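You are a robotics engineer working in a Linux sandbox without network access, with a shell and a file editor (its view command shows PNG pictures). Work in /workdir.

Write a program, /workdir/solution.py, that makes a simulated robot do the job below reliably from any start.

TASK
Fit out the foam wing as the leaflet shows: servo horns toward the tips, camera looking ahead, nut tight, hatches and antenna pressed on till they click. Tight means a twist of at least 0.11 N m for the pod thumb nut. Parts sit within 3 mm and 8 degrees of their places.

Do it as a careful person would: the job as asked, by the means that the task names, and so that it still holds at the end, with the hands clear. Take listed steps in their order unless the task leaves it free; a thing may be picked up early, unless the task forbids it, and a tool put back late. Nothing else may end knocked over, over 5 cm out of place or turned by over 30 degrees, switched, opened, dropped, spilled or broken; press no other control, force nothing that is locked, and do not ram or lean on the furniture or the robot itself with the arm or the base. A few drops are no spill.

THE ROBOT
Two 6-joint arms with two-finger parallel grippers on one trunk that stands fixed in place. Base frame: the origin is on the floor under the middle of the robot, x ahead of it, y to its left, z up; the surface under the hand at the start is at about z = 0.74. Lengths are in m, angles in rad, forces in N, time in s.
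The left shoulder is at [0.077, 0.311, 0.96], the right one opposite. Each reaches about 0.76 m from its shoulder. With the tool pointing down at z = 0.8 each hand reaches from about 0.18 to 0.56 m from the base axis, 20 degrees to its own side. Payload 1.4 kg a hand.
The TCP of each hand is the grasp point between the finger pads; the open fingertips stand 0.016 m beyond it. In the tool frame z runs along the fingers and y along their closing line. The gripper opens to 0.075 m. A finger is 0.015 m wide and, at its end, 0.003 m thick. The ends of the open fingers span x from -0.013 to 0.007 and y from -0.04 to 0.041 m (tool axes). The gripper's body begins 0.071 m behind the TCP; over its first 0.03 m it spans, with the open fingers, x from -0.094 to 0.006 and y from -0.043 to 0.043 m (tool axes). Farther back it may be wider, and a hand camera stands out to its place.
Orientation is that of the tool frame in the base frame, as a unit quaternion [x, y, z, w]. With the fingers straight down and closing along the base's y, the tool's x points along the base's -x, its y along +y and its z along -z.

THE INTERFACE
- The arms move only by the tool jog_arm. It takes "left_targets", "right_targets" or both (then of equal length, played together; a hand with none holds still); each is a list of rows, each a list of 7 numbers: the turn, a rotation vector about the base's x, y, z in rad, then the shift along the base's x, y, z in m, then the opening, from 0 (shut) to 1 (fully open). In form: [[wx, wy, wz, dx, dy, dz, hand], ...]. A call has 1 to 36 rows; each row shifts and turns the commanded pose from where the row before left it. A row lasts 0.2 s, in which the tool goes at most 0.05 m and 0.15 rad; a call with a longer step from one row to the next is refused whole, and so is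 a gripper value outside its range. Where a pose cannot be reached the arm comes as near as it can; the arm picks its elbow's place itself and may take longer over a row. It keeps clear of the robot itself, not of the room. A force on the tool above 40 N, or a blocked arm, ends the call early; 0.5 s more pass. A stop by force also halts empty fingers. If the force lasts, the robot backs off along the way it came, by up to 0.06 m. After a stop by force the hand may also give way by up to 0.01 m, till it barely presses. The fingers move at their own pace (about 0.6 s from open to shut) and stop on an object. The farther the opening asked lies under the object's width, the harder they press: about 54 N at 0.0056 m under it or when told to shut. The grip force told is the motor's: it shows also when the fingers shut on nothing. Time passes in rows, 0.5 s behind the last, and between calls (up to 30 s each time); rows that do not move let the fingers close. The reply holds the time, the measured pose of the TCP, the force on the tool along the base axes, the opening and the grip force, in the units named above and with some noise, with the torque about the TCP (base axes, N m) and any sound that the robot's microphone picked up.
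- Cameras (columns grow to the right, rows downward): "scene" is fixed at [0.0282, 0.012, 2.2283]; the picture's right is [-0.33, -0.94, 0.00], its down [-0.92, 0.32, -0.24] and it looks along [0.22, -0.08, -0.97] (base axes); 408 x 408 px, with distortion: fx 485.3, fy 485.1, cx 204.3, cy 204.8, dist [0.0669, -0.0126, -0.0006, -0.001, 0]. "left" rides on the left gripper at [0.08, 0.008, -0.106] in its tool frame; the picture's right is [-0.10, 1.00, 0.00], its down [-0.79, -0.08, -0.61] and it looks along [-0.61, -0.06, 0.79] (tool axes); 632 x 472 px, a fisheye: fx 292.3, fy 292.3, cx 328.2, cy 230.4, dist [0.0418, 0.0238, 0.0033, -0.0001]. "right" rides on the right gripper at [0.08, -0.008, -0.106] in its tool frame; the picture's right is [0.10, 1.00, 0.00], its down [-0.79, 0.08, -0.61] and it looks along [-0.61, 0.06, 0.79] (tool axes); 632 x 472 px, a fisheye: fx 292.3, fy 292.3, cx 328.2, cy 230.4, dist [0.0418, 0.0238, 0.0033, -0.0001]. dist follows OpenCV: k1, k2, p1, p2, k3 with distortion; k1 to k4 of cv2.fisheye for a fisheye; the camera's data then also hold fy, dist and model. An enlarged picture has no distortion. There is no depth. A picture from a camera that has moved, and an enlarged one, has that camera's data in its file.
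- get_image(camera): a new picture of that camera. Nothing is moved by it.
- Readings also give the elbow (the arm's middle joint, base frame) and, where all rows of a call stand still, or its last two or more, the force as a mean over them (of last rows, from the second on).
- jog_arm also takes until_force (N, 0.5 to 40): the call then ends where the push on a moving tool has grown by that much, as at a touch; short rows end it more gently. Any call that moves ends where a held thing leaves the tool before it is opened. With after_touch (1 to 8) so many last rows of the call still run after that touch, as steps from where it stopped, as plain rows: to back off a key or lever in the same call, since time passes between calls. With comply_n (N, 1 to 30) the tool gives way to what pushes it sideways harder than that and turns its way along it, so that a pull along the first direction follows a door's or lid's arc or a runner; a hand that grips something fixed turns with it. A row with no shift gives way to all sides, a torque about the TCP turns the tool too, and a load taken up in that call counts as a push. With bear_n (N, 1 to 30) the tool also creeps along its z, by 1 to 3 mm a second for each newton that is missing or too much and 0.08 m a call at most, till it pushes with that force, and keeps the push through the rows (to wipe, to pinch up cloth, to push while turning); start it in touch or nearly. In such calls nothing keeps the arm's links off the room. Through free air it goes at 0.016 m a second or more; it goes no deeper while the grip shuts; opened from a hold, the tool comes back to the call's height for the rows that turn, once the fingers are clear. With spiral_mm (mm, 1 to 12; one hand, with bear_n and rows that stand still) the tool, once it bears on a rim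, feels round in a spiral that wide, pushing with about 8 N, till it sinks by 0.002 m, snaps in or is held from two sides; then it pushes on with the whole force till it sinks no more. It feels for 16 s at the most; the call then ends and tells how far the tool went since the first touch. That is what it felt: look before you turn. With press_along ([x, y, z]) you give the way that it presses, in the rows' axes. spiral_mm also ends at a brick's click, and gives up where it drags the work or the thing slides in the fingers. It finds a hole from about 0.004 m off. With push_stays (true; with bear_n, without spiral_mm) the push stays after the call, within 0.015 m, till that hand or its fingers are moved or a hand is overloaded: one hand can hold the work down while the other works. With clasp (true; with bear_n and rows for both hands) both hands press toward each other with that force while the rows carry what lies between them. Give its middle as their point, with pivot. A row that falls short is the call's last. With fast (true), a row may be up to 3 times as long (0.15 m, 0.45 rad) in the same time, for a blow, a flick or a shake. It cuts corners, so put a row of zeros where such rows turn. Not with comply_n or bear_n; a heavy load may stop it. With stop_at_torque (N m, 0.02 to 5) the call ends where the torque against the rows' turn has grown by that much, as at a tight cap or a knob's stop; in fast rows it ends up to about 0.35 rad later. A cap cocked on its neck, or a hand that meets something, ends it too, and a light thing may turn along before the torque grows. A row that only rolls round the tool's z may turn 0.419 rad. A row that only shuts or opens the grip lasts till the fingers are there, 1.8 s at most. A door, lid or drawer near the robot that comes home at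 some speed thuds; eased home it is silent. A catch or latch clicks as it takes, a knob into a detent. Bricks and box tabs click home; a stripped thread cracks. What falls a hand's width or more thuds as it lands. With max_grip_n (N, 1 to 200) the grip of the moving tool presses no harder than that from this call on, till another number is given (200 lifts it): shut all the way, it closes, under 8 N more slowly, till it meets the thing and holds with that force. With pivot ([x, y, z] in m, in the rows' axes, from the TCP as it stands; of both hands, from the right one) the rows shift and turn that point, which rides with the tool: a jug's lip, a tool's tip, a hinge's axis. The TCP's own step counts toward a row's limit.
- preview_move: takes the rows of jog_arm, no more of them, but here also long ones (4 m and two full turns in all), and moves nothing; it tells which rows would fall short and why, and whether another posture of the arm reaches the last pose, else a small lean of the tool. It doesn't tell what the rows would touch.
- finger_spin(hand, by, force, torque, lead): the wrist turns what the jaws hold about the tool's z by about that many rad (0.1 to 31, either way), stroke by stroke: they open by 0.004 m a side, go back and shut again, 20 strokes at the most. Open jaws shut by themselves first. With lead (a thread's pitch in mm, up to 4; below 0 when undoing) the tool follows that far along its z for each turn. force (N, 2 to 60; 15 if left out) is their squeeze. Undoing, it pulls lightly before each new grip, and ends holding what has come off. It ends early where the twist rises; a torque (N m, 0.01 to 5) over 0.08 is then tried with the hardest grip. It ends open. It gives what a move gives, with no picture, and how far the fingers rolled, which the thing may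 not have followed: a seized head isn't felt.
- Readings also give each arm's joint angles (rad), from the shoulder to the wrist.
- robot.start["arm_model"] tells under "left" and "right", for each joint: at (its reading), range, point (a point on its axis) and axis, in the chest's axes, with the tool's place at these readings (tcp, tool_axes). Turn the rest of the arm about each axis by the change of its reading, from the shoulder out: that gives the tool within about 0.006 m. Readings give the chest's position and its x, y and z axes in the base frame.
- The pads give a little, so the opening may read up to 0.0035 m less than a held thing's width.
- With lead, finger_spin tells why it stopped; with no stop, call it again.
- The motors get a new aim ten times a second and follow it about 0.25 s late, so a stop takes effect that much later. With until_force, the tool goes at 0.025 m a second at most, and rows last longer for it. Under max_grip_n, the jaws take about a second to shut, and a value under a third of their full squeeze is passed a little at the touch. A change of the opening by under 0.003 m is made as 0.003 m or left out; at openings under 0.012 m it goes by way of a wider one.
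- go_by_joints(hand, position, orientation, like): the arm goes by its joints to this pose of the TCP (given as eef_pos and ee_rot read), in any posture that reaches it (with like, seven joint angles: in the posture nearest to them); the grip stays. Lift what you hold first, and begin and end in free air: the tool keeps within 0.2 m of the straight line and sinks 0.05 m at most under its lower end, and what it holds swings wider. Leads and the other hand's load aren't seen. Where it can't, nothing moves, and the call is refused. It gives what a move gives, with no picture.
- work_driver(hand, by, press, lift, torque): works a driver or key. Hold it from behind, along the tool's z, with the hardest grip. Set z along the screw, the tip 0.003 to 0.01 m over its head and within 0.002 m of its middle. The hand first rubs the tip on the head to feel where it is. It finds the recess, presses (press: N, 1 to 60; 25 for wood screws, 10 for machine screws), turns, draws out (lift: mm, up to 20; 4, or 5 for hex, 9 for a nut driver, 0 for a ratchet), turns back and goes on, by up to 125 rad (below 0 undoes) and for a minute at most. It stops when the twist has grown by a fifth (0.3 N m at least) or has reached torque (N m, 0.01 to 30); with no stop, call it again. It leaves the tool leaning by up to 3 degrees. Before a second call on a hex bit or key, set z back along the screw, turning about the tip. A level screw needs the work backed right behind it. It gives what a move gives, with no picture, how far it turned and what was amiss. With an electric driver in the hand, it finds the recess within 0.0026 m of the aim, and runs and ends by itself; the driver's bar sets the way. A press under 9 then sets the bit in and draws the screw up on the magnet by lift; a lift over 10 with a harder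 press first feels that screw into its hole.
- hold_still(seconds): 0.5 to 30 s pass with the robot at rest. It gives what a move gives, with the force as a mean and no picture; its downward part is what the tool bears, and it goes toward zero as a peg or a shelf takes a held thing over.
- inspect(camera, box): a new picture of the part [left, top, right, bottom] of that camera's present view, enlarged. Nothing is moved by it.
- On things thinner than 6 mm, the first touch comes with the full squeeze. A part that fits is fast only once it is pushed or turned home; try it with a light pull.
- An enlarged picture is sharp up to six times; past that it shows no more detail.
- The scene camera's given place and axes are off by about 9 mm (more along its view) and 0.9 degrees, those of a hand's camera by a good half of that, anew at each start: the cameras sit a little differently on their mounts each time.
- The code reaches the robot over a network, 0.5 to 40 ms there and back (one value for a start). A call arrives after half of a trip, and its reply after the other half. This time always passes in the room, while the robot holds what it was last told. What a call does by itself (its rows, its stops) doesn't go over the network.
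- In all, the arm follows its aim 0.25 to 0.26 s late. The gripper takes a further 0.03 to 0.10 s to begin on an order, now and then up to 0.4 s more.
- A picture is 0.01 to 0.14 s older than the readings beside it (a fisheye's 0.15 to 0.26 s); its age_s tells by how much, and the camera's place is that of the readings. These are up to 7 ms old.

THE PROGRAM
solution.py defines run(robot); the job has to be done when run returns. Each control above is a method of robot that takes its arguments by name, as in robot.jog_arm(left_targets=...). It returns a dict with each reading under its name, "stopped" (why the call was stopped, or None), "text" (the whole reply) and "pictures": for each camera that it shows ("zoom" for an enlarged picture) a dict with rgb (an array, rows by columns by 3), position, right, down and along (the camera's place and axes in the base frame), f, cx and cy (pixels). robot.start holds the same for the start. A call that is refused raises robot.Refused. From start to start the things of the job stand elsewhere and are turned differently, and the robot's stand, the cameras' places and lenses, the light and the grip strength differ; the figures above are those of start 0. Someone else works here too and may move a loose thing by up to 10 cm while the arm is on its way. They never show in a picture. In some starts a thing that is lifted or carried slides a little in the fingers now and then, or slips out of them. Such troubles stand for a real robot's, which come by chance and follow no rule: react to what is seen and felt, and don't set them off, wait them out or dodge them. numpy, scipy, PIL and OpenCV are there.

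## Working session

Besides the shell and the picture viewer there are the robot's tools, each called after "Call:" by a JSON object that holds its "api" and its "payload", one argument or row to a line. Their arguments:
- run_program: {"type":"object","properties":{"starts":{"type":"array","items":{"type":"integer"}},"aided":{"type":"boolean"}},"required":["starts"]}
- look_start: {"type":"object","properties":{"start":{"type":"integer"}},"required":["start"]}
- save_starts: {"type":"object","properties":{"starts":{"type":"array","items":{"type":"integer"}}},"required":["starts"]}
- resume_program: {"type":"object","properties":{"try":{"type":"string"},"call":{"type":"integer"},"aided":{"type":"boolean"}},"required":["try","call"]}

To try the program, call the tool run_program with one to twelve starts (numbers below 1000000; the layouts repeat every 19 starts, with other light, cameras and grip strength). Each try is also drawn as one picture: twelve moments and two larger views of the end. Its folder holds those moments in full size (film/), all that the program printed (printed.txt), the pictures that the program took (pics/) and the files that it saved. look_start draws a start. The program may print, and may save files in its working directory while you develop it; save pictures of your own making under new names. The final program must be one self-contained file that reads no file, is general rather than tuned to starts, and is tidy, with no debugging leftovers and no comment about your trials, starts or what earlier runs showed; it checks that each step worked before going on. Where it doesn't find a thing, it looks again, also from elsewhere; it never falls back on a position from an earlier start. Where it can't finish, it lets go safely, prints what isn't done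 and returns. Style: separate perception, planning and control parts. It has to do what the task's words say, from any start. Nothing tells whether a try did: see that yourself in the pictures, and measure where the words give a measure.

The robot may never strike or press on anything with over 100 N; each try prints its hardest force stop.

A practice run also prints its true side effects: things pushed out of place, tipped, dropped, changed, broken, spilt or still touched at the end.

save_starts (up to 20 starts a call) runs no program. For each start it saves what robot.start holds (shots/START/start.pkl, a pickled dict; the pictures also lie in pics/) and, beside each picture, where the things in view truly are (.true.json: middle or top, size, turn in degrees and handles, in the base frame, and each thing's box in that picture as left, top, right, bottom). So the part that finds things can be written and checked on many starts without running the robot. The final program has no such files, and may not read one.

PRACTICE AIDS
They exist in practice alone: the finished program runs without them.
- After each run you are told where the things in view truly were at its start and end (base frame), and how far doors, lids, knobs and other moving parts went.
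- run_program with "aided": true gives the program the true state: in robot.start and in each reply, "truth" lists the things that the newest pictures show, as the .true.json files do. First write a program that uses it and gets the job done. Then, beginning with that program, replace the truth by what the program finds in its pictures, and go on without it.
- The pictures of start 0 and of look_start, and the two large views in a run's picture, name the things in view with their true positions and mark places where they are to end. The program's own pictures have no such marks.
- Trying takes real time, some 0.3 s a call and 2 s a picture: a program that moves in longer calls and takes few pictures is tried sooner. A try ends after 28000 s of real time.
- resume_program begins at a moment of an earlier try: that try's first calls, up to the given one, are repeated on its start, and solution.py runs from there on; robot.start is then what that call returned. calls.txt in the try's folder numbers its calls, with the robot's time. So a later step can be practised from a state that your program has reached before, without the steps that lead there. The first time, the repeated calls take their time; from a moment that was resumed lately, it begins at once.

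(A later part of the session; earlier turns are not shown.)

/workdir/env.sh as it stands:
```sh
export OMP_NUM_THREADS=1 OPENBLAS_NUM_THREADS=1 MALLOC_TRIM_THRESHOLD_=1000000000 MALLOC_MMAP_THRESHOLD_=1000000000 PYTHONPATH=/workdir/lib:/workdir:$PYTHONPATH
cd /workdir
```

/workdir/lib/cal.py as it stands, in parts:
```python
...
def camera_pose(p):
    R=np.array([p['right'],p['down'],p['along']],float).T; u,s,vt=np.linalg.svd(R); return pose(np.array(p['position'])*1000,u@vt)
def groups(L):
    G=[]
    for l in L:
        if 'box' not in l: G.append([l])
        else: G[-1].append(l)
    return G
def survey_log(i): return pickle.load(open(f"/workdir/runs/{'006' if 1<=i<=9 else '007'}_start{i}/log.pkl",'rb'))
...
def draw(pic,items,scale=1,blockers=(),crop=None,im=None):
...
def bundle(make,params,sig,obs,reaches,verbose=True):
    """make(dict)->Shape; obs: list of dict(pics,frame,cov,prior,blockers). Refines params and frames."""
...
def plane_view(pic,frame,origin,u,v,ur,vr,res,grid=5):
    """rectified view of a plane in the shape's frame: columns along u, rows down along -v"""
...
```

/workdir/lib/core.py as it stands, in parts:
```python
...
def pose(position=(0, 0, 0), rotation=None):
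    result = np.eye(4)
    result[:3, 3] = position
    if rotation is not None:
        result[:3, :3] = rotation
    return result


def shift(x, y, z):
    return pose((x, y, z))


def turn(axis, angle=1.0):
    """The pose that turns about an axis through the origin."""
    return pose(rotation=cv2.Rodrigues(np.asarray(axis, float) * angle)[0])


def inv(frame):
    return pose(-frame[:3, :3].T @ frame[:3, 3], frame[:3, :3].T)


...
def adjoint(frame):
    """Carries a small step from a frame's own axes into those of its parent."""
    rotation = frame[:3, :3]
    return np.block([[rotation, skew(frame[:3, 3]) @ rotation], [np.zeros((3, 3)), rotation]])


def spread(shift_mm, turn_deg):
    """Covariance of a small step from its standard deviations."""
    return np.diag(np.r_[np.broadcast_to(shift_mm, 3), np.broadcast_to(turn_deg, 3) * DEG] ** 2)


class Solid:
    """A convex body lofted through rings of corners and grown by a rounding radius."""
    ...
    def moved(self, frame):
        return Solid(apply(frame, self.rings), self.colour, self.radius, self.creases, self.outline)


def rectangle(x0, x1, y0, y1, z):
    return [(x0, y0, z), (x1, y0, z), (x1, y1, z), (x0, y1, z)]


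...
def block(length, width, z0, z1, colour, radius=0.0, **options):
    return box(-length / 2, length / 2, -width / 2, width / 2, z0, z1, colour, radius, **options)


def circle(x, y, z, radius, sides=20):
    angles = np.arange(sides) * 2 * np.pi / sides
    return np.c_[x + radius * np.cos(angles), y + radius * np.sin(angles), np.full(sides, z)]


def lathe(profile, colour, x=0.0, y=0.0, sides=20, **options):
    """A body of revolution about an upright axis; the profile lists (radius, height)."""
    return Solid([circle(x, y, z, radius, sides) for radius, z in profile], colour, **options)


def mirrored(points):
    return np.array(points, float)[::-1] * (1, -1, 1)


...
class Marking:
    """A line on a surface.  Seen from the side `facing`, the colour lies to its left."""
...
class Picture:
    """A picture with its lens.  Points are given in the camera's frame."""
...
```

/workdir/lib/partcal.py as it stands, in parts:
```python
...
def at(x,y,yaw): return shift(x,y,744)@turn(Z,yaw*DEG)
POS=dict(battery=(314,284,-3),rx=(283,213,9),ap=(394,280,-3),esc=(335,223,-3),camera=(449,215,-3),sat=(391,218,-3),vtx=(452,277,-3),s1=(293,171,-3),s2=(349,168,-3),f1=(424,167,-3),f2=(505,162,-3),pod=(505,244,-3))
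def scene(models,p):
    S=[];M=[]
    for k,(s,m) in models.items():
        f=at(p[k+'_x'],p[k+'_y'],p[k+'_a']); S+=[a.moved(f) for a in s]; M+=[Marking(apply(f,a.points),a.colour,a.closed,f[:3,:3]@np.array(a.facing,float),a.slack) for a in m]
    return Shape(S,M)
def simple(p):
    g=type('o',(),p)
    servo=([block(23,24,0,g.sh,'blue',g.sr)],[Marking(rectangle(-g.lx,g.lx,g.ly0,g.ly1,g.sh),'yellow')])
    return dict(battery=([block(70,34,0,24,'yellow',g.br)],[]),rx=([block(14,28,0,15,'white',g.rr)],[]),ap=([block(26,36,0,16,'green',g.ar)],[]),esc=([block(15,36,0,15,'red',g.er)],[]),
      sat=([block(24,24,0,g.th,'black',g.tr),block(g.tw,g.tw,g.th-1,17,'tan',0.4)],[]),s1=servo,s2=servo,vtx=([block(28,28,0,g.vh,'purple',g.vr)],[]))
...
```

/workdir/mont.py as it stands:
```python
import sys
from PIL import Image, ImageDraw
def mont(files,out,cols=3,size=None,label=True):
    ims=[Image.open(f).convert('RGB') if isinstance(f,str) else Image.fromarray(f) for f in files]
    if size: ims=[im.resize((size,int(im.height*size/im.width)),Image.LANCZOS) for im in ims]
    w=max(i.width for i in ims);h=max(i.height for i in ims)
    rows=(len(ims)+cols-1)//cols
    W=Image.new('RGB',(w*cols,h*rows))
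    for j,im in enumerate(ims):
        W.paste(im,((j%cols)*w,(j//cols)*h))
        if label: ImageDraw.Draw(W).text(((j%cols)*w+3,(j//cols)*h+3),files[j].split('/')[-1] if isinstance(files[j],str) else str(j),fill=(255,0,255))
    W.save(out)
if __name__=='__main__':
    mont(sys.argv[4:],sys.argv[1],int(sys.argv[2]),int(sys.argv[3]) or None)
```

View /workdir/v/a.png

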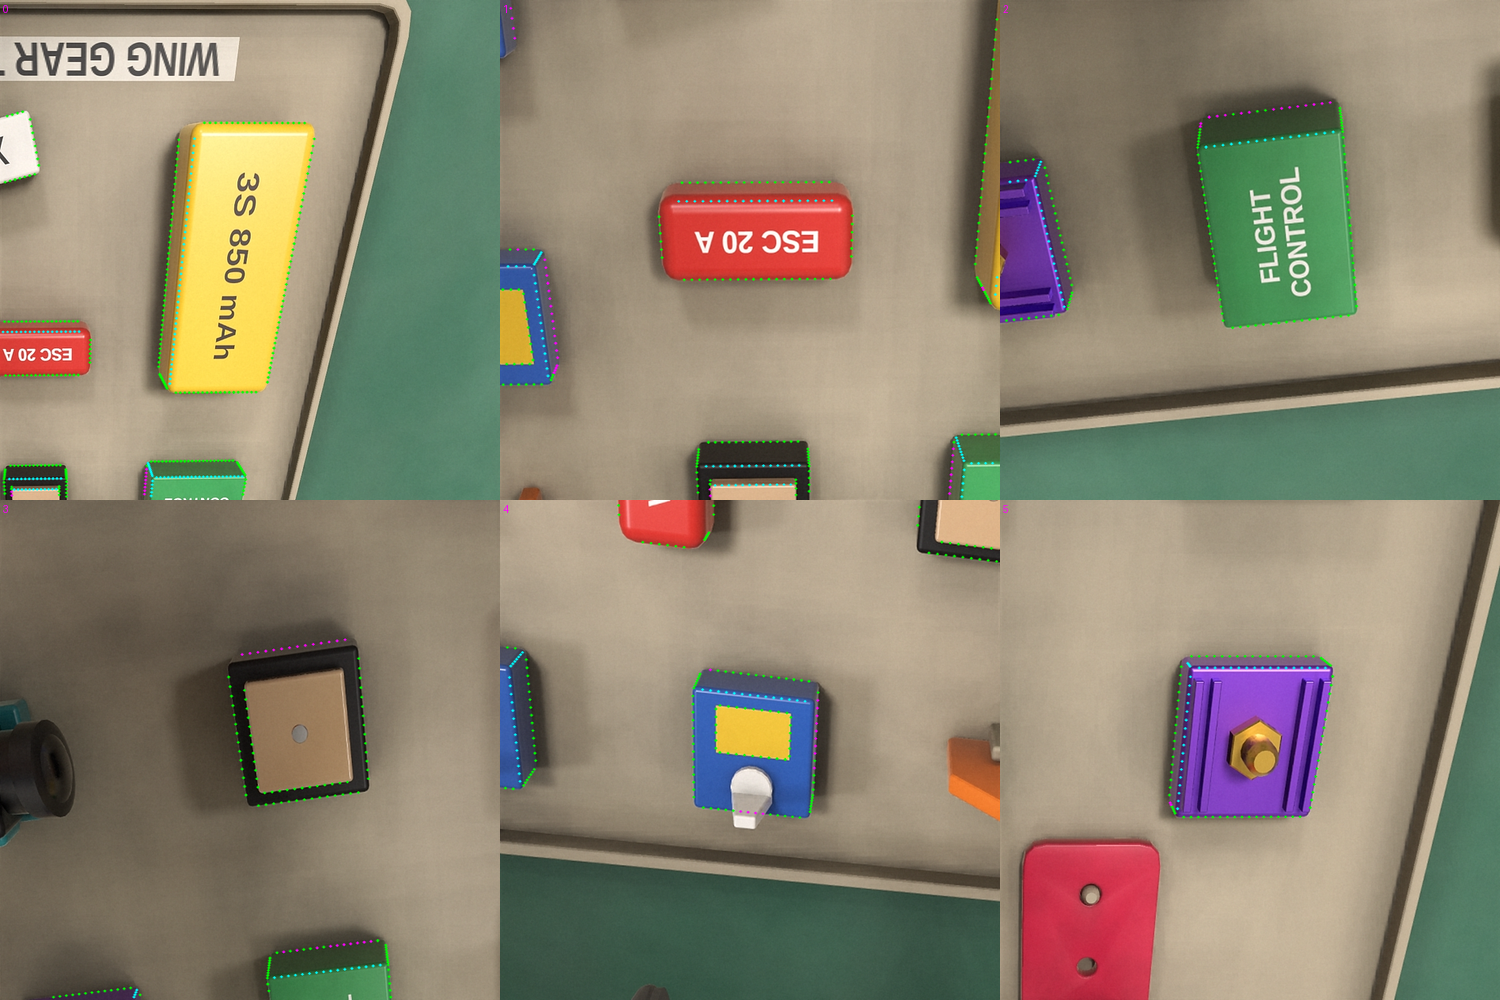

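```bash
cd /workdir; source env.sh; cat > t2.py <<'E'
from partcal import *
from PIL import Image
p,F=pickle.load(open('partcal0.pkl','rb'))
def v(i,j,k,*a,**kw): return plane_view(Picture(G[i][j]['pic']),F[i]@at(*POS[k]),*a,**kw)
ims=[v(3,10,'f1',(0,2,0),X,Z,(-45,45),(-5,85),0.18,10),v(3,11,'f2',(0,2,0),X,Z,(-45,45),(-5,85),0.18,10),v(1,5,'pod',(0,0,3),X,Y,(-40,40),(-40,40),0.16),
v(1,5,'pod',(0,0,30),X,Y,(-20,40),(-30,30),0.12),v(2,12,'pod',(0,0,30),X,Y,(-20,40),(-30,30),0.12),v(3,12,'pod',(0,0,30),X,Y,(-20,40),(-30,30),0.12)]
mont(ims,'v/a.png',3)
ims=[v(i,j,'camera',(0,0,24),X,Y,(-20,20),(-20,20),0.08) for i,j in ((1,1),(2,5),(3,5))]
mont(ims,'v/b.png',3)
E
python3 t2.py
```

```text
(no output)
```

View /workdir/v/a.png

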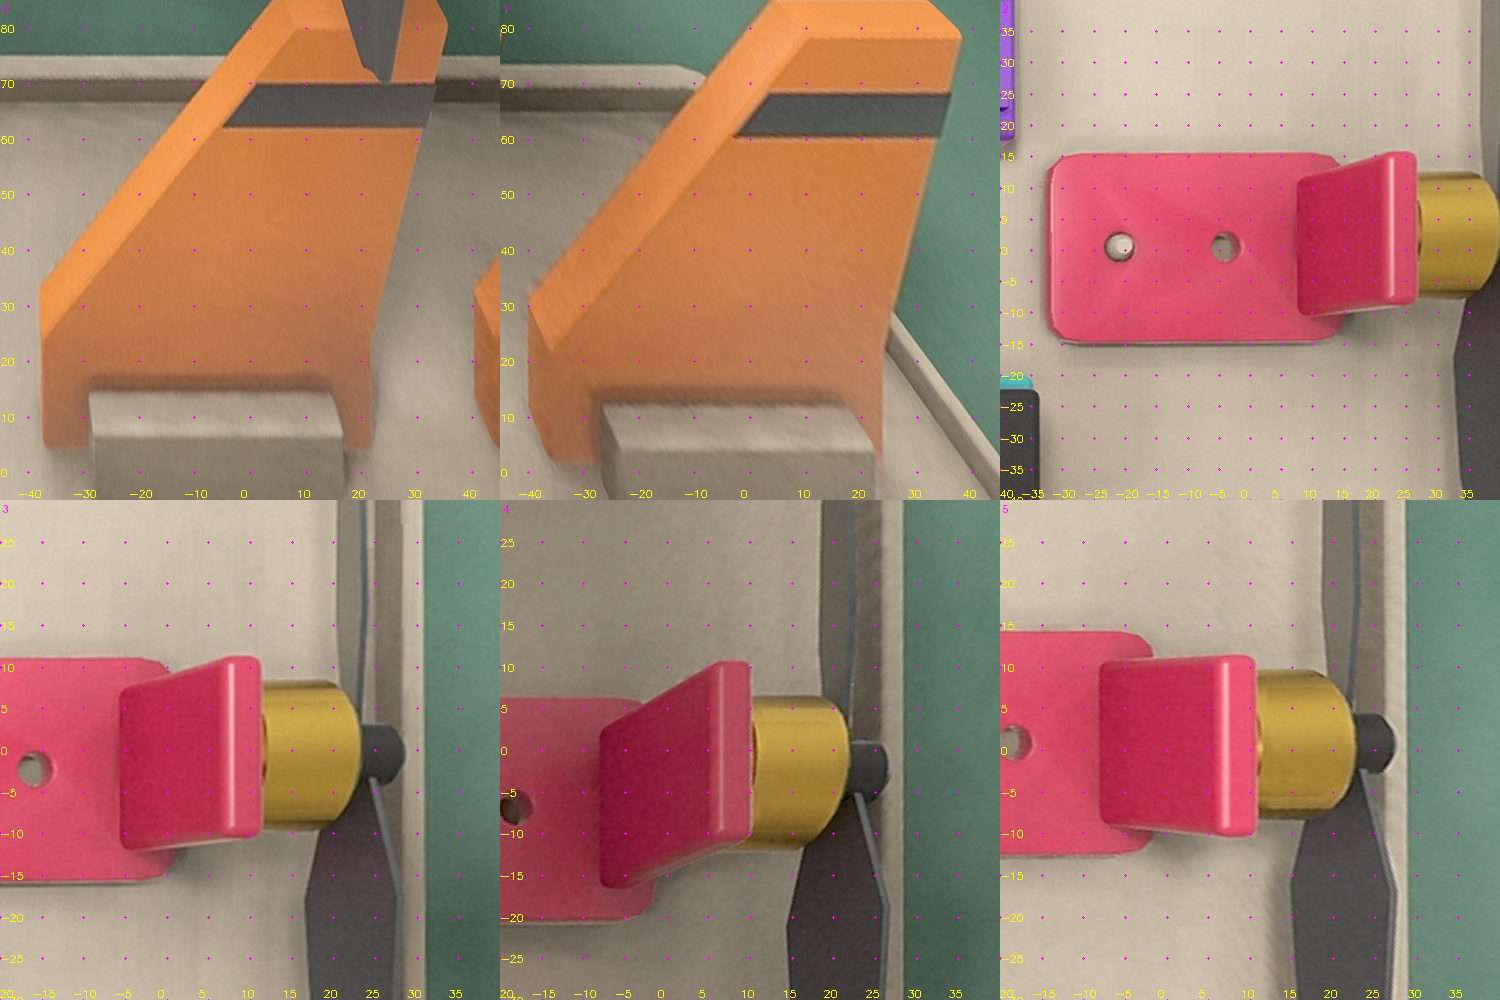

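View /workdir/v/b.png

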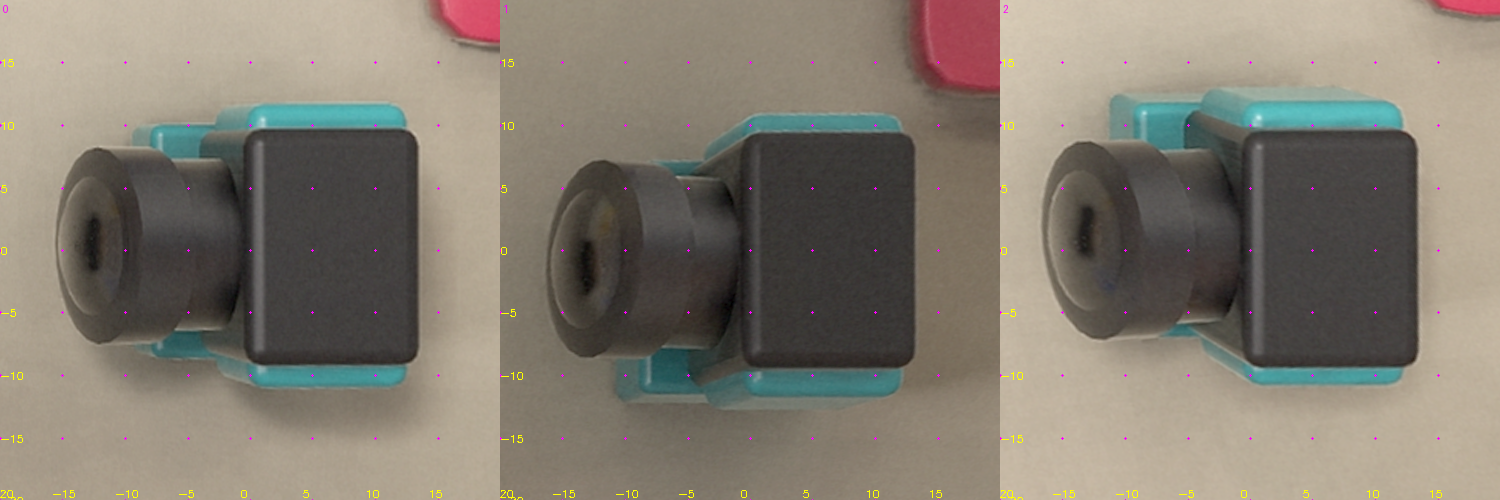

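```bash
cd /workdir; source env.sh; cat > t1.py <<'E'
from cal import *
L=pickle.load(open('runs/004_start0/log.pkl','rb')); G=groups(L)
def crop(i,j,h=316):
    im=G[i][j]['pic']['rgb']; return ((im[316-h:316+h,316-h:316+h]/255.)**0.7*255).astype(np.uint8)
mont([crop(*a) for a in ((4,1),(7,1),(5,2),(6,4),(7,4),(5,1),(6,3),(6,2),(4,3),(5,3),(6,5),(7,6))],'v/a.png',4,400)
E
python3 t1.py
```

```text
(no output)
```

View /workdir/v/a.png

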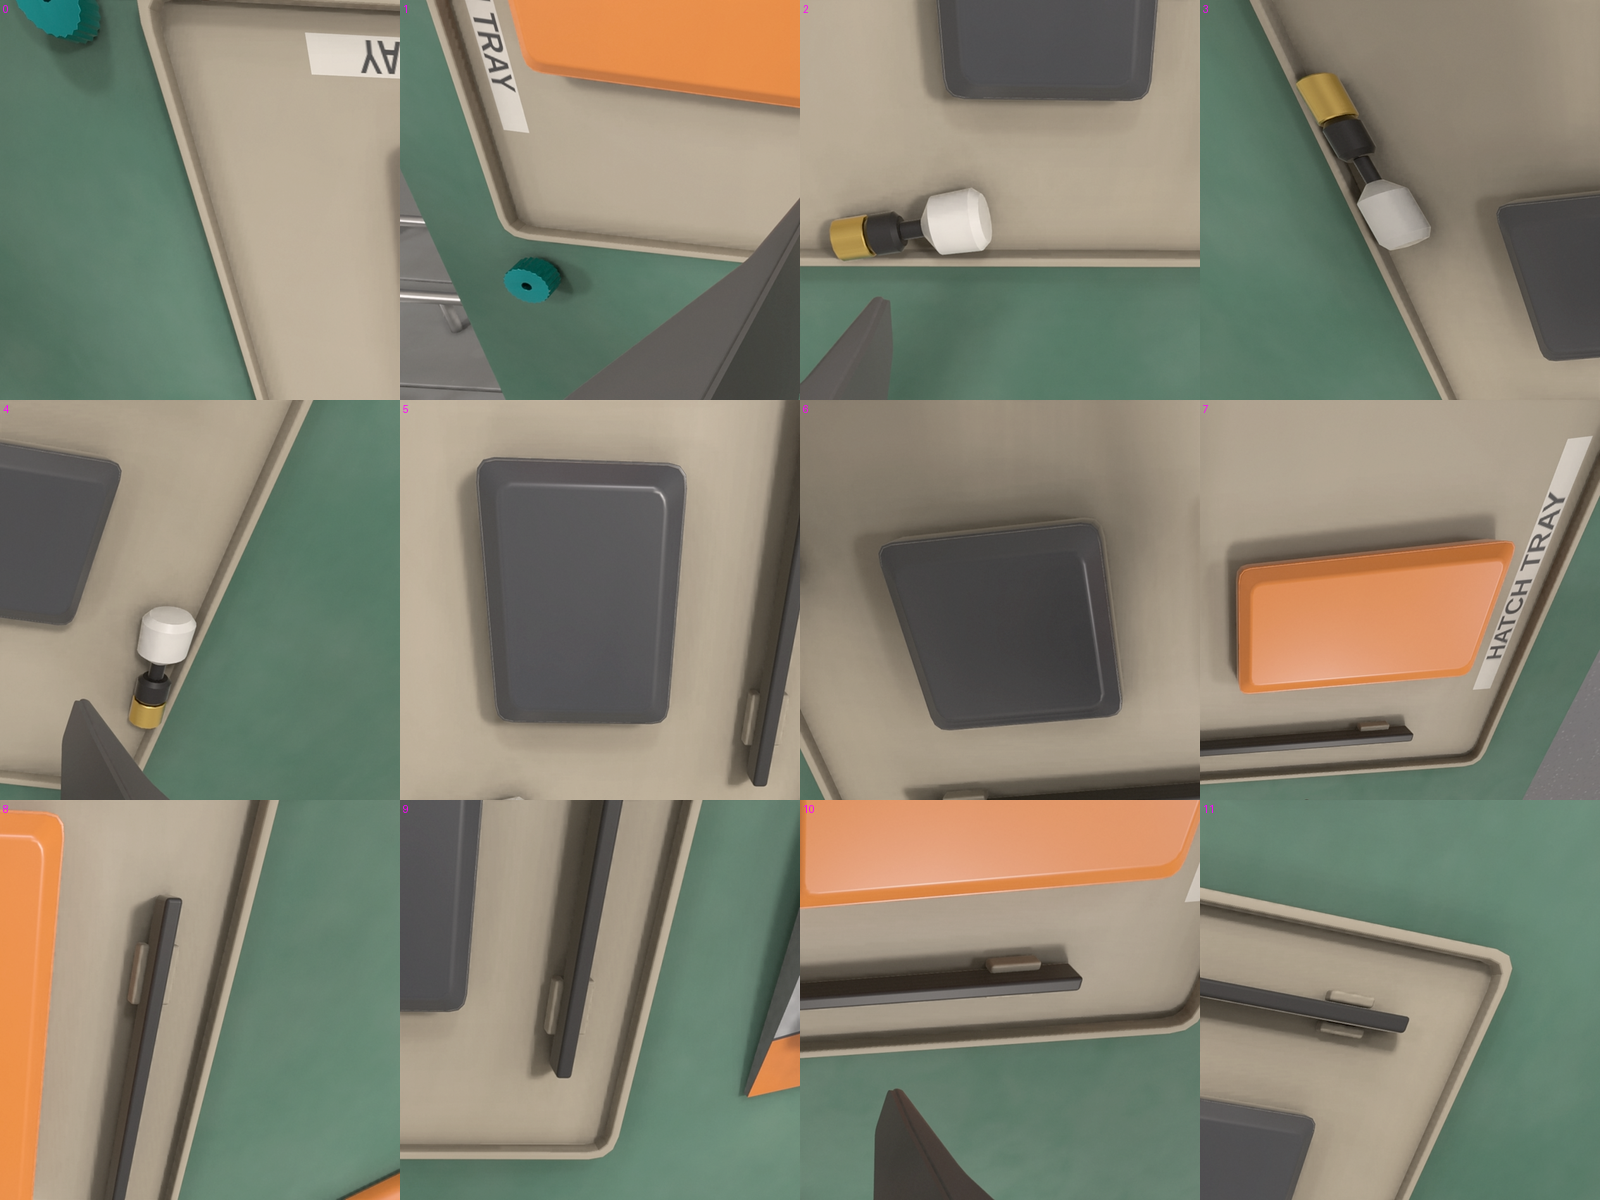

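```bash
cd /workdir; source env.sh; cat > lib/partcal2.py <<'E'
from partcal import *
def plate(x0,x1,w,c,z): return [(x0+c,-w,z),(x1-c,-w,z),(x1,c-w,z),(x1,w-c,z),(x1-c,w,z),(x0+c,w,z),(x0,w-c,z),(x0,c-w,z)]
ALONG=turn(Y,np.pi/2)
def gear(p):
    g=type('o',(),p); m=simple(p)
    horn=[lathe([(g.hr,g.sh),(g.hr,g.hh)],'white',0,g.hy,14),Solid([rectangle(-g.hw0,g.hw0,g.hy-g.ht0,g.hy+g.ht0,g.hh),rectangle(-g.hw1,g.hw1,g.hy-g.ht1,g.hy+g.ht1,g.hz)],'white')]
    m['s1']=m['s2']=(m['s1'][0]+horn,m['s1'][1])
    m['vtx']=(m['vtx'][0]+[lathe([(g.xr,g.vh),(g.xr,g.xh)],'gold',sides=6),lathe([(g.cr,g.xh),(g.cr,g.ch),(g.cr2,22)],'gold',sides=14)],[])
    t=shift(g.bx,0,g.bz)@turn(Y,g.bt*DEG)
    m['camera']=([box(g.c0,g.c0+18,-10,10,0,g.cb,'teal',0.8)]+[box(g.k0,g.k1,s*10.5-1,s*10.5+1,g.kz0,g.kz1,'teal',0.8) for s in (1,-1)]+
      [block(g.bl,19,-9.5,9.5,'black',1).moved(t),lathe([(g.l1,g.bl/2),(g.l1,g.la)],'black').moved(t@inv(ALONG)),lathe([(g.l2,g.la),(g.l2,g.lb)],'black').moved(t@inv(ALONG))],[])
    outline=[(-37,0),(g.fx,0),(g.fx,g.fz),(37,78),(g.ft,78),(-37,g.fz2)]
    le=lambda z:-37+(g.ft+37)*(z-g.fz2)/(78-g.fz2); te=lambda z:g.fx+(37-g.fx)*(z-g.fz)/(78-g.fz)
    stripe=[(le(g.fs0),2,g.fs0),(le(g.fs1),2,g.fs1),(te(g.fs1),2,g.fs1),(te(g.fs0),2,g.fs0)]
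    m['f1']=m['f2']=([Solid([[(x,y,z) for x,z in outline] for y in (-2,2)],'orange')]+[box(-7-g.gl,-7+g.gl,s*g.gy-g.gw,s*g.gy+g.gw,0,g.gh,'tan',outline=False) for s in (1,-1)],[Marking(stripe,'black',facing=Y),Marking(mirrored(stripe),'black',facing=-Y)])
    ax=shift(0,0,g.mz)@ALONG
    m['pod']=([Solid([plate(g.p0,g.p1,g.pw,g.pc,z) for z in (0,g.ph)],'crimson'),box(g.u0,g.u1,-g.uw,g.uw,g.ph-1,g.uh,'crimson',1),lathe([(g.mr,g.u1+1),(g.mr,g.m1)],'gold').moved(ax),lathe([(g.nr,g.m1),(g.nr,g.n1)],'black',sides=10).moved(ax)],
      [Marking(circle(x,0,g.ph,g.hor,12)[::-1],'crimson') for x in (g.ho0,g.ho1)])
    return m
if __name__=='__main__':
    P,F=pickle.load(open('partcal0.pkl','rb'))
    P.update(hr=3.7,hh=14.5,hy=-6,hw0=3,ht0=1.3,hw1=1.7,ht1=1.2,hz=25,xr=5.2,xh=13,cr=3.1,ch=20.5,cr2=2.1,bx=5,bz=16,bt=10,c0=-5,cb=7,k0=0.5,k1=12.5,kz0=6,kz1=21,bl=14,l1=7,l2=8,la=13,lb=18,
      fx=23,fz=20,ft=10,fz2=20,fs0=60,fs1=68,gl=23,gy=4.5,gw=2,gh=12,mz=18,p0=-33,p1=14,pw=15.4,pc=2.5,ph=3,u0=7,u1=11,uw=10.7,uh=30,mr=9.3,m1=26,nr=3.5,n1=33,hor=2.4,ho0=-21.3,ho1=-4)
    SIG={'*':1.5,'bt':5,'gl':0,'gy':0,'gw':0,'gh':0}
    for k in POS:
        for s,v in zip('xya',POS[k]): P.setdefault(f'{k}_{s}',v); SIG[f'{k}_{s}']=0.4
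    make=lambda p:scene(gear(p),p); A=adjoint(shift(350,220,750))
    obs=[dict(pics=[Picture(l['pic']) for l in g],frame=f,cov=A@spread(1,0.3)@A.T) for g,f in zip(G,F)]
    p=bundle(make,P,SIG,obs,[2,1.5,1.5,1,0.8,0.8]); pickle.dump((p,[o['frame'] for o in obs]),open('partcal1.pkl','wb'))
    sh=make(p); mont([draw(obs[i]['pics'][j],[(sh,obs[i]['frame'])],2)[c:-c or None,c:-c or None] for i,j,c in ((1,1,330),(2,5,330),(3,5,330),(3,9,330),(2,7,330),(1,5,150),(2,12,0),(3,10,0))],'v/a.png',4,400)
E
time python3 lib/partcal2.py
```

```text
support [0.67 0.68 0.73 0.77] rms [0.17 0.15 0.14 0.14]
sh=12.24, sr=1.07, lx=7.08, ly0=0.02, ly1=9.16, br=2.51, rr=0.74, ar=0.85, er=3.23(±0.3), th=13.34(±0.4), tr=1.19(±0.4), tw=18.15, vh=10.64, vr=0.93, battery_x=314.20, battery_y=284.56, battery_a=-3.04, rx_x=282.28, rx_y=212.56, rx_a=9.09, ap_x=394.46, ap_y=280.42, ap_a=-2.91, esc_x=335.14, esc_y=222.93, esc_a=-3.00(±0.3), sat_x=391.19, sat_y=218.09, sat_a=-2.97, s1_x=292.23, s1_y=170.74, s1_a=-2.94, s2_x=348.33, s2_y=167.89, s2_a=-3.09, vtx_x=452.44, vtx_y=277.31, vtx_a=-2.90, hr=4.02, hh=12.63(±0.3), hy=-6.02, hw0=3.93, ht0=3.36, hw1=1.95, ht1=3.34, hz=24.98(±0.3), xr=3.97, xh=13.58(±0.3), cr=4.80, ch=15.13(±0.4), cr2=2.11, bx=5.61(±0.4), bz=14.84, bt=14.43(±0.6), c0=-4.33(±0.4), cb=7.37(±1.1), k0=1.44(±0.4), k1=6.62(±0.6), kz0=6.63(±1.2), kz1=21.12(±0.8), bl=13.61, l1=6.78, l2=7.99, la=12.61, lb=17.37, fx=22.51, fz=21.36(±0.6), ft=9.41, fz2=20.71, fs0=59.95, fs1=68.18, mz=18.44(±0.3), p0=-32.56(±0.3), p1=14.21(±0.4), pw=14.92, pc=2.64, ph=3.70, u0=6.98(±0.4), u1=11.66(±0.4), uw=10.86, uh=29.54(±0.4), mr=9.41, m1=24.19(±0.4), nr=3.91, n1=32.96(±0.4), hor=2.45, ho0=-21.71(±0.3), ho1=-4.75(±0.4), camera_x=448.74(±0.4), camera_y=215.10, camera_a=-3.07, f1_x=423.90, f1_y=166.05, f1_a=-3.01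, f2_x=506.18, f2_y=161.90, f2_a=-3.02, pod_x=504.90(±0.3), pod_y=244.45, pod_a=-3.00
real	2m18.851s
user	2m1.034s
sys	0m4.609s
```

View /workdir/v/a.png

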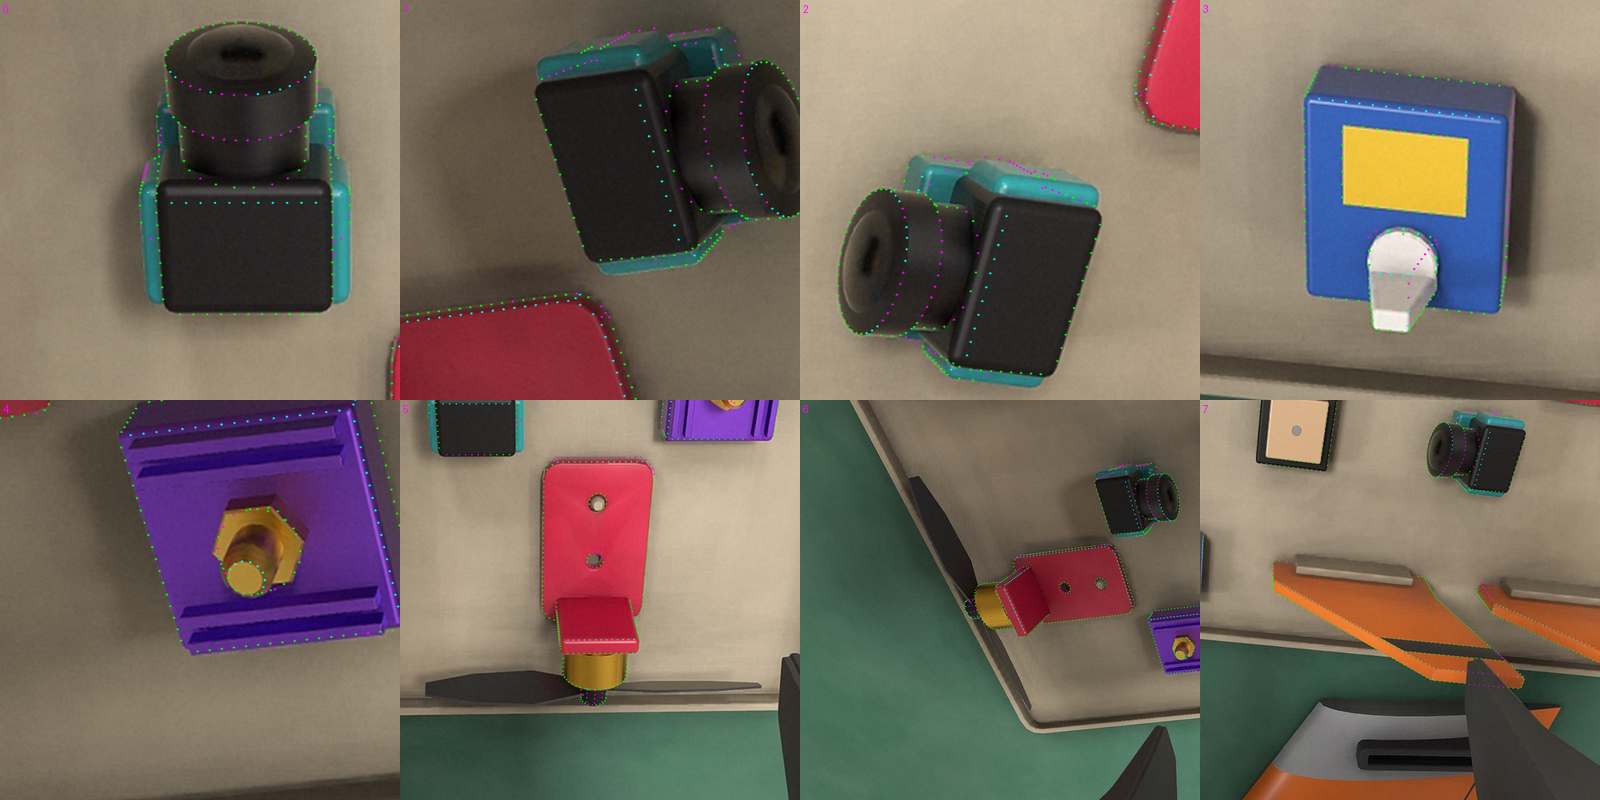

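```bash
cd /workdir; source env.sh
cat > t1.py <<'E'
from cal import *
L=pickle.load(open('runs/005_start0/log.pkl','rb'))
for i,l in enumerate(L[71:],71): print(i,l['tag'],l['hand'],l.get('box'),[l['r'][h+'_gripper_width'] for h in('left','right')],camera_pose(l['pic'])[:3,3].round(),camera_pose(l['pic'])[:3,2].round(2),l['r']['left_eef_pos'],l['r']['right_eef_pos'])
mont([((l['pic']['rgb']/255.)**0.6*255).astype(np.uint8) for l in L[71:]],'v/a.png',4,400)
E
python3 t1.py
```

```text
71 grip0 left None [0.0749, 0.0749] [327. 225. 944.] [-0.06 -0.95 -0.31] [0.3202, 0.0989, 0.9015] [0.319, -0.0578, 0.8697]
72 grip0 z left [250, 175, 430, 355] [0.0749, 0.0749] [327. 225. 944.] [-0.06 -0.95 -0.31] [0.3202, 0.0989, 0.9015] [0.319, -0.0578, 0.8697]
73 grip1 left None [0.0749, 0.0749] [327. 225. 944.] [-0.06 -0.95 -0.31] [0.3201, 0.0987, 0.9015] [0.3216, -0.0617, 0.8704]
74 grip1 z left [250, 175, 430, 355] [0.0749, 0.0749] [327. 225. 944.] [-0.06 -0.95 -0.31] [0.3201, 0.0987, 0.9015] [0.3216, -0.0617, 0.8704]
75 grip2 left None [0.0749, 0.0749] [327. 225. 944.] [-0.06 -0.95 -0.31] [0.3201, 0.0987, 0.9015] [0.3198, -0.0602, 0.8691]
76 grip2 z left [250, 175, 430, 355] [0.0749, 0.0749] [327. 225. 944.] [-0.06 -0.95 -0.31] [0.3201, 0.0987, 0.9015] [0.3198, -0.0602, 0.8691]
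77 grip3 left None [0.0749, 0.0749] [327. 225. 944.] [-0.06 -0.95 -0.31] [0.3201, 0.0987, 0.9015] [0.318, -0.0603, 0.8687]
78 grip3 z left [250, 175, 430, 355] [0.0749, 0.0749] [327. 225. 944.] [-0.06 -0.95 -0.31] [0.3201, 0.0987, 0.9015] [0.318, -0.0603, 0.8687]
79 fing1 right None [0.0749, 0.0749] [ 221. -308. 1056.] [ 0.61  0.07 -0.79] [0.3202, 0.0988, 0.9015] [0.3002, -0.3002, 0.9506]
80 fing1 z right [200, 150, 450, 330] [0.0749, 0.0749] [ 221. -308. 1056.] [ 0.61  0.07 -0.79] [0.3202, 0.0988, 0.9015] [0.3002, -0.3002, 0.9506]
81 fing0.6 right None [0.0749, 0.0451] [ 221. -307. 1057.] [ 0.61  0.06 -0.79] [0.3202, 0.0987, 0.9015] [0.3004, -0.2999, 0.951]
82 fing0.6 z right [200, 150, 450, 330] [0.0749, 0.0451] [ 221. -307. 1057.] [ 0.61  0.06 -0.79] [0.3202, 0.0987, 0.9015] [0.3004, -0.2999, 0.951]
83 fing0.3 right None [0.0749, 0.023] [ 221. -308. 1057.] [ 0.61  0.06 -0.79] [0.3202, 0.0987, 0.9015] [0.3011, -0.3004, 0.9508]
84 fing0.3 z right [200, 150, 450, 330] [0.0749, 0.023] [ 221. -308. 1057.] [ 0.61  0.06 -0.79] [0.3202, 0.0987, 0.9015] [0.3011, -0.3004, 0.9508]
85 fing0 right None [0.0749, 0.0] [ 221. -308. 1056.] [ 0.61  0.06 -0.79] [0.3202, 0.0988, 0.9015] [0.3, -0.3006, 0.9497]
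86 fing0 z right [200, 150, 450, 330] [0.0749, 0.0] [ 221. -308. 1056.] [ 0.61  0.06 -0.79] [0.3202, 0.0988, 0.9015] [0.3, -0.3006, 0.9497]
```

View /workdir/v/a.png

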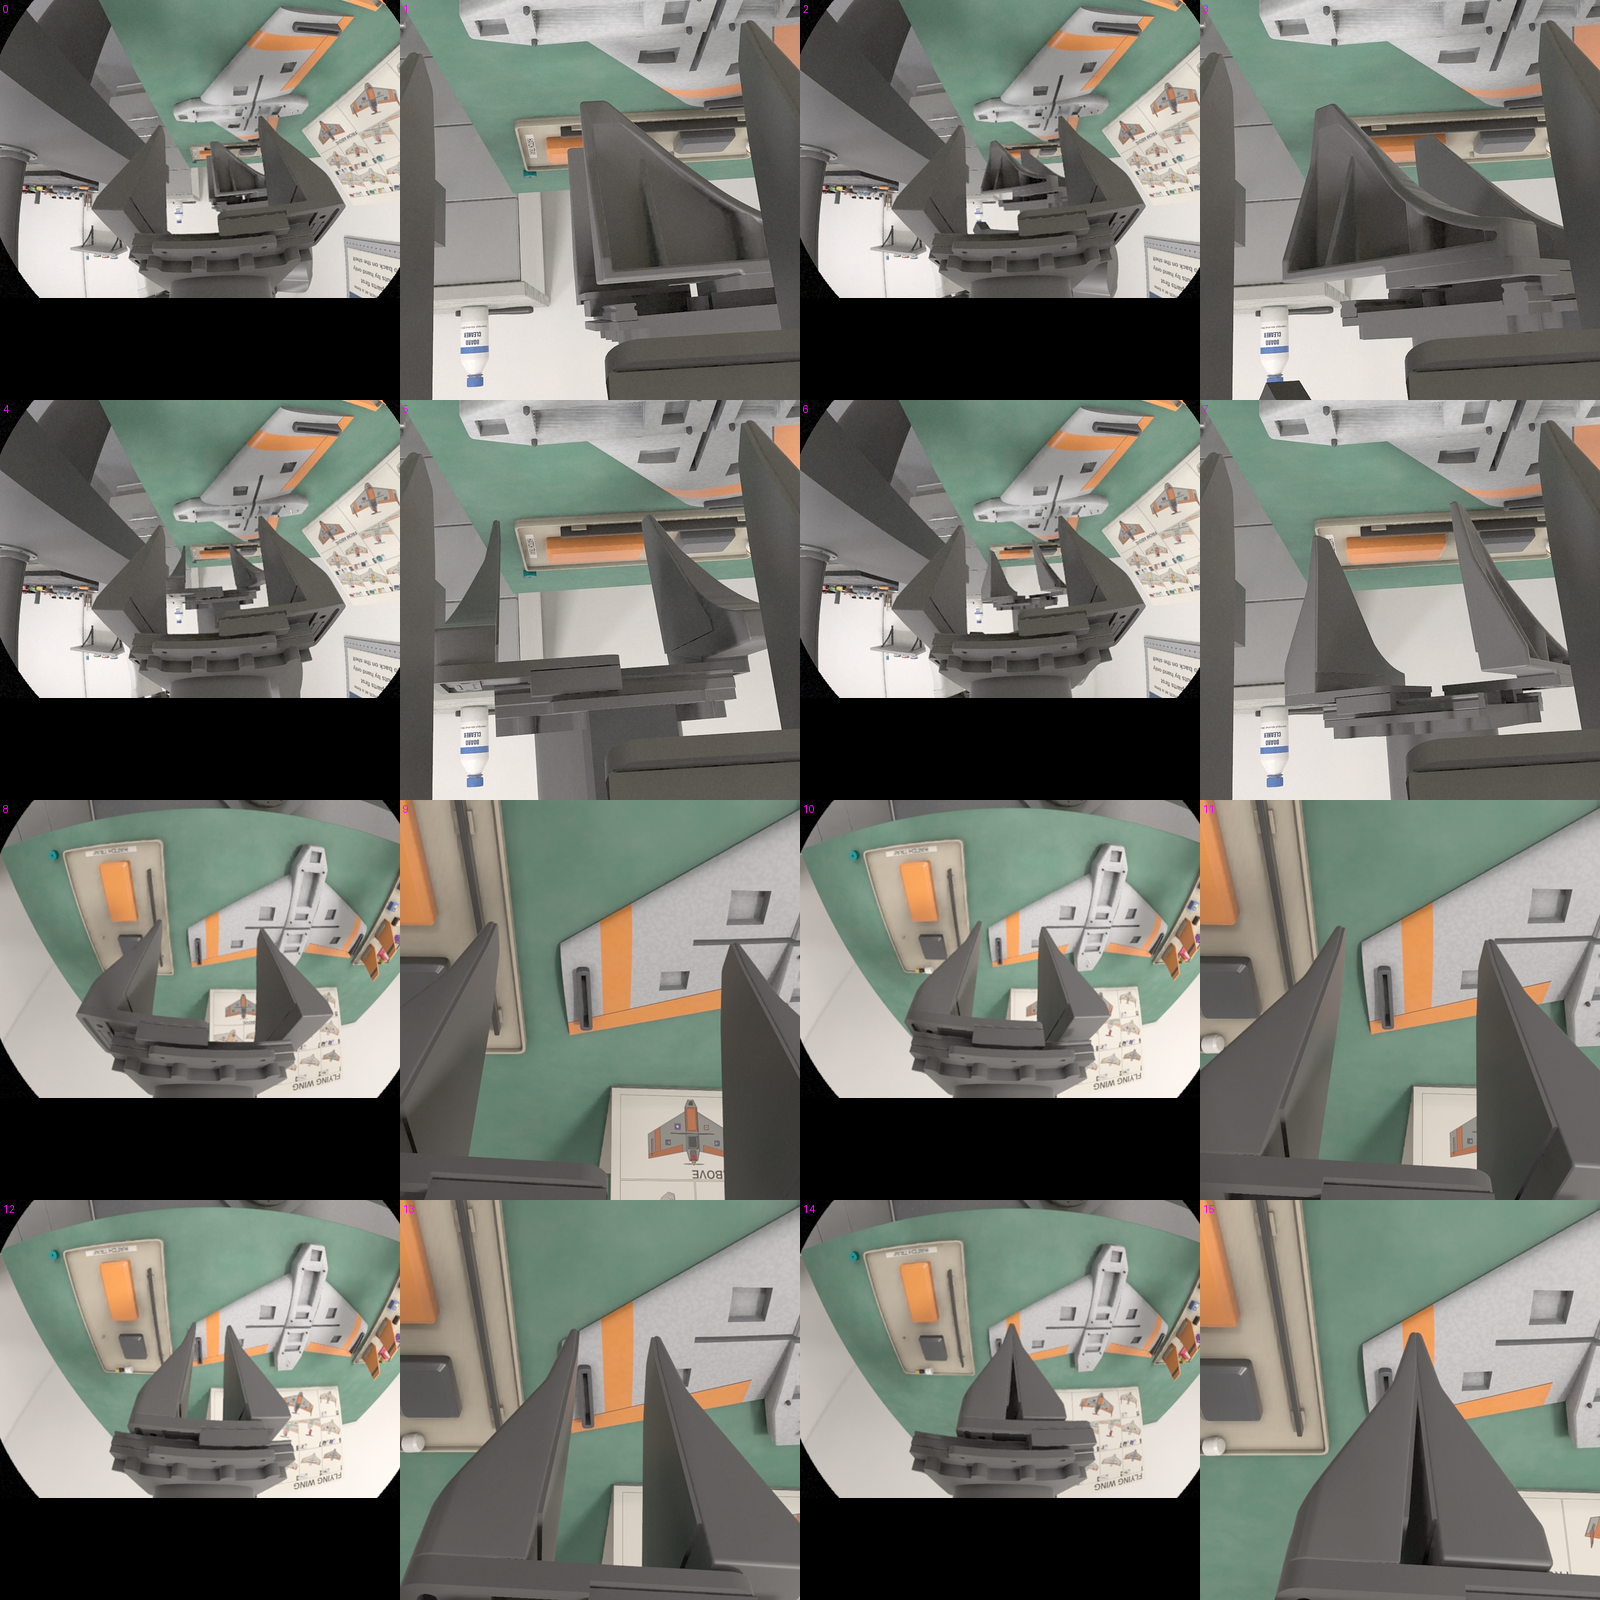

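```bash
cd /workdir; source env.sh; cat >> lib/cal.py <<'E'
def tool_pose(r,h): return pose(np.array(r[h+'_eef_pos'])*1000,Rotation.from_quat(r[h+'_ee_rot']).as_matrix())
E
cat > t2.py <<'E'
from cal import *
L=pickle.load(open('runs/005_start0/log.pkl','rb'))
def v(i,*a,**k):
    l=L[i]; f=inv(camera_pose(l['pic']))@tool_pose(l['r'],'right'); print(i,inv(f)[:3,3]); return plane_view(Picture(l['pic']),f,*a,**k)
ims=[v(72,(0,37.5,0),X,Z,(-70,30),(-70,30),0.2,10),v(76,(5,0,0),Y,Z,(-80,20),(-70,30),0.2,10),v(76,(5,0,0),Y,Z,(-20,80),(-70,30),0.2,10),v(86,(5,0,0),Y,Z,(-50,50),(-70,30),0.2,10),v(84,(5,0,0),Y,Z,(-50,50),(-70,30),0.2,10),v(80,(5,-37.5,0),Y,Z,(-50,50),(-70,30),0.2,10)]
mont(ims,'v/a.png',3)
for i in (0,5):
  l=survey_log(i)
  for h in ('left','right'):
    e=[x for x in l if x['hand']==h][0]; print(h,(inv(tool_pose(e['r'],h))@camera_pose(e['pic'])).round(4).tolist())
E
python3 t2.py
```

```text
72 [ -8.25 283.8  -71.73]
76 [-284.85    0.36  -76.71]
76 [-284.85    0.36  -76.71]
86 [  79.38   -7.66 -106.3 ]
84 [  79.58   -7.41 -106.2 ]
80 [  79.33   -7.31 -105.87]
left [[-0.0961, -0.7881, -0.608, 80.2168], [0.9954, -0.076, -0.0588, 8.2262], [0.0001, -0.6109, 0.7917, -106.7168], [0.0, 0.0, 0.0, 1.0]]
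right [[0.0965, -0.7868, -0.6096, 79.7227], [0.9953, 0.0758, 0.0597, -7.3581], [-0.0008, -0.6125, 0.7904, -105.8097], [0.0, 0.0, 0.0, 1.0]]
left [[-0.0999, -0.7871, -0.6086, 80.0287], [0.995, -0.0794, -0.0607, 7.2878], [-0.0005, -0.6117, 0.7911, -106.5025], [0.0, 0.0, 0.0, 1.0]]
right [[0.0935, -0.7877, -0.6089, 79.7079], [0.9956, 0.0749, 0.056, -7.5686], [0.0015, -0.6115, 0.7913, -106.0353], [0.0, 0.0, 0.0, 1.0]]
```

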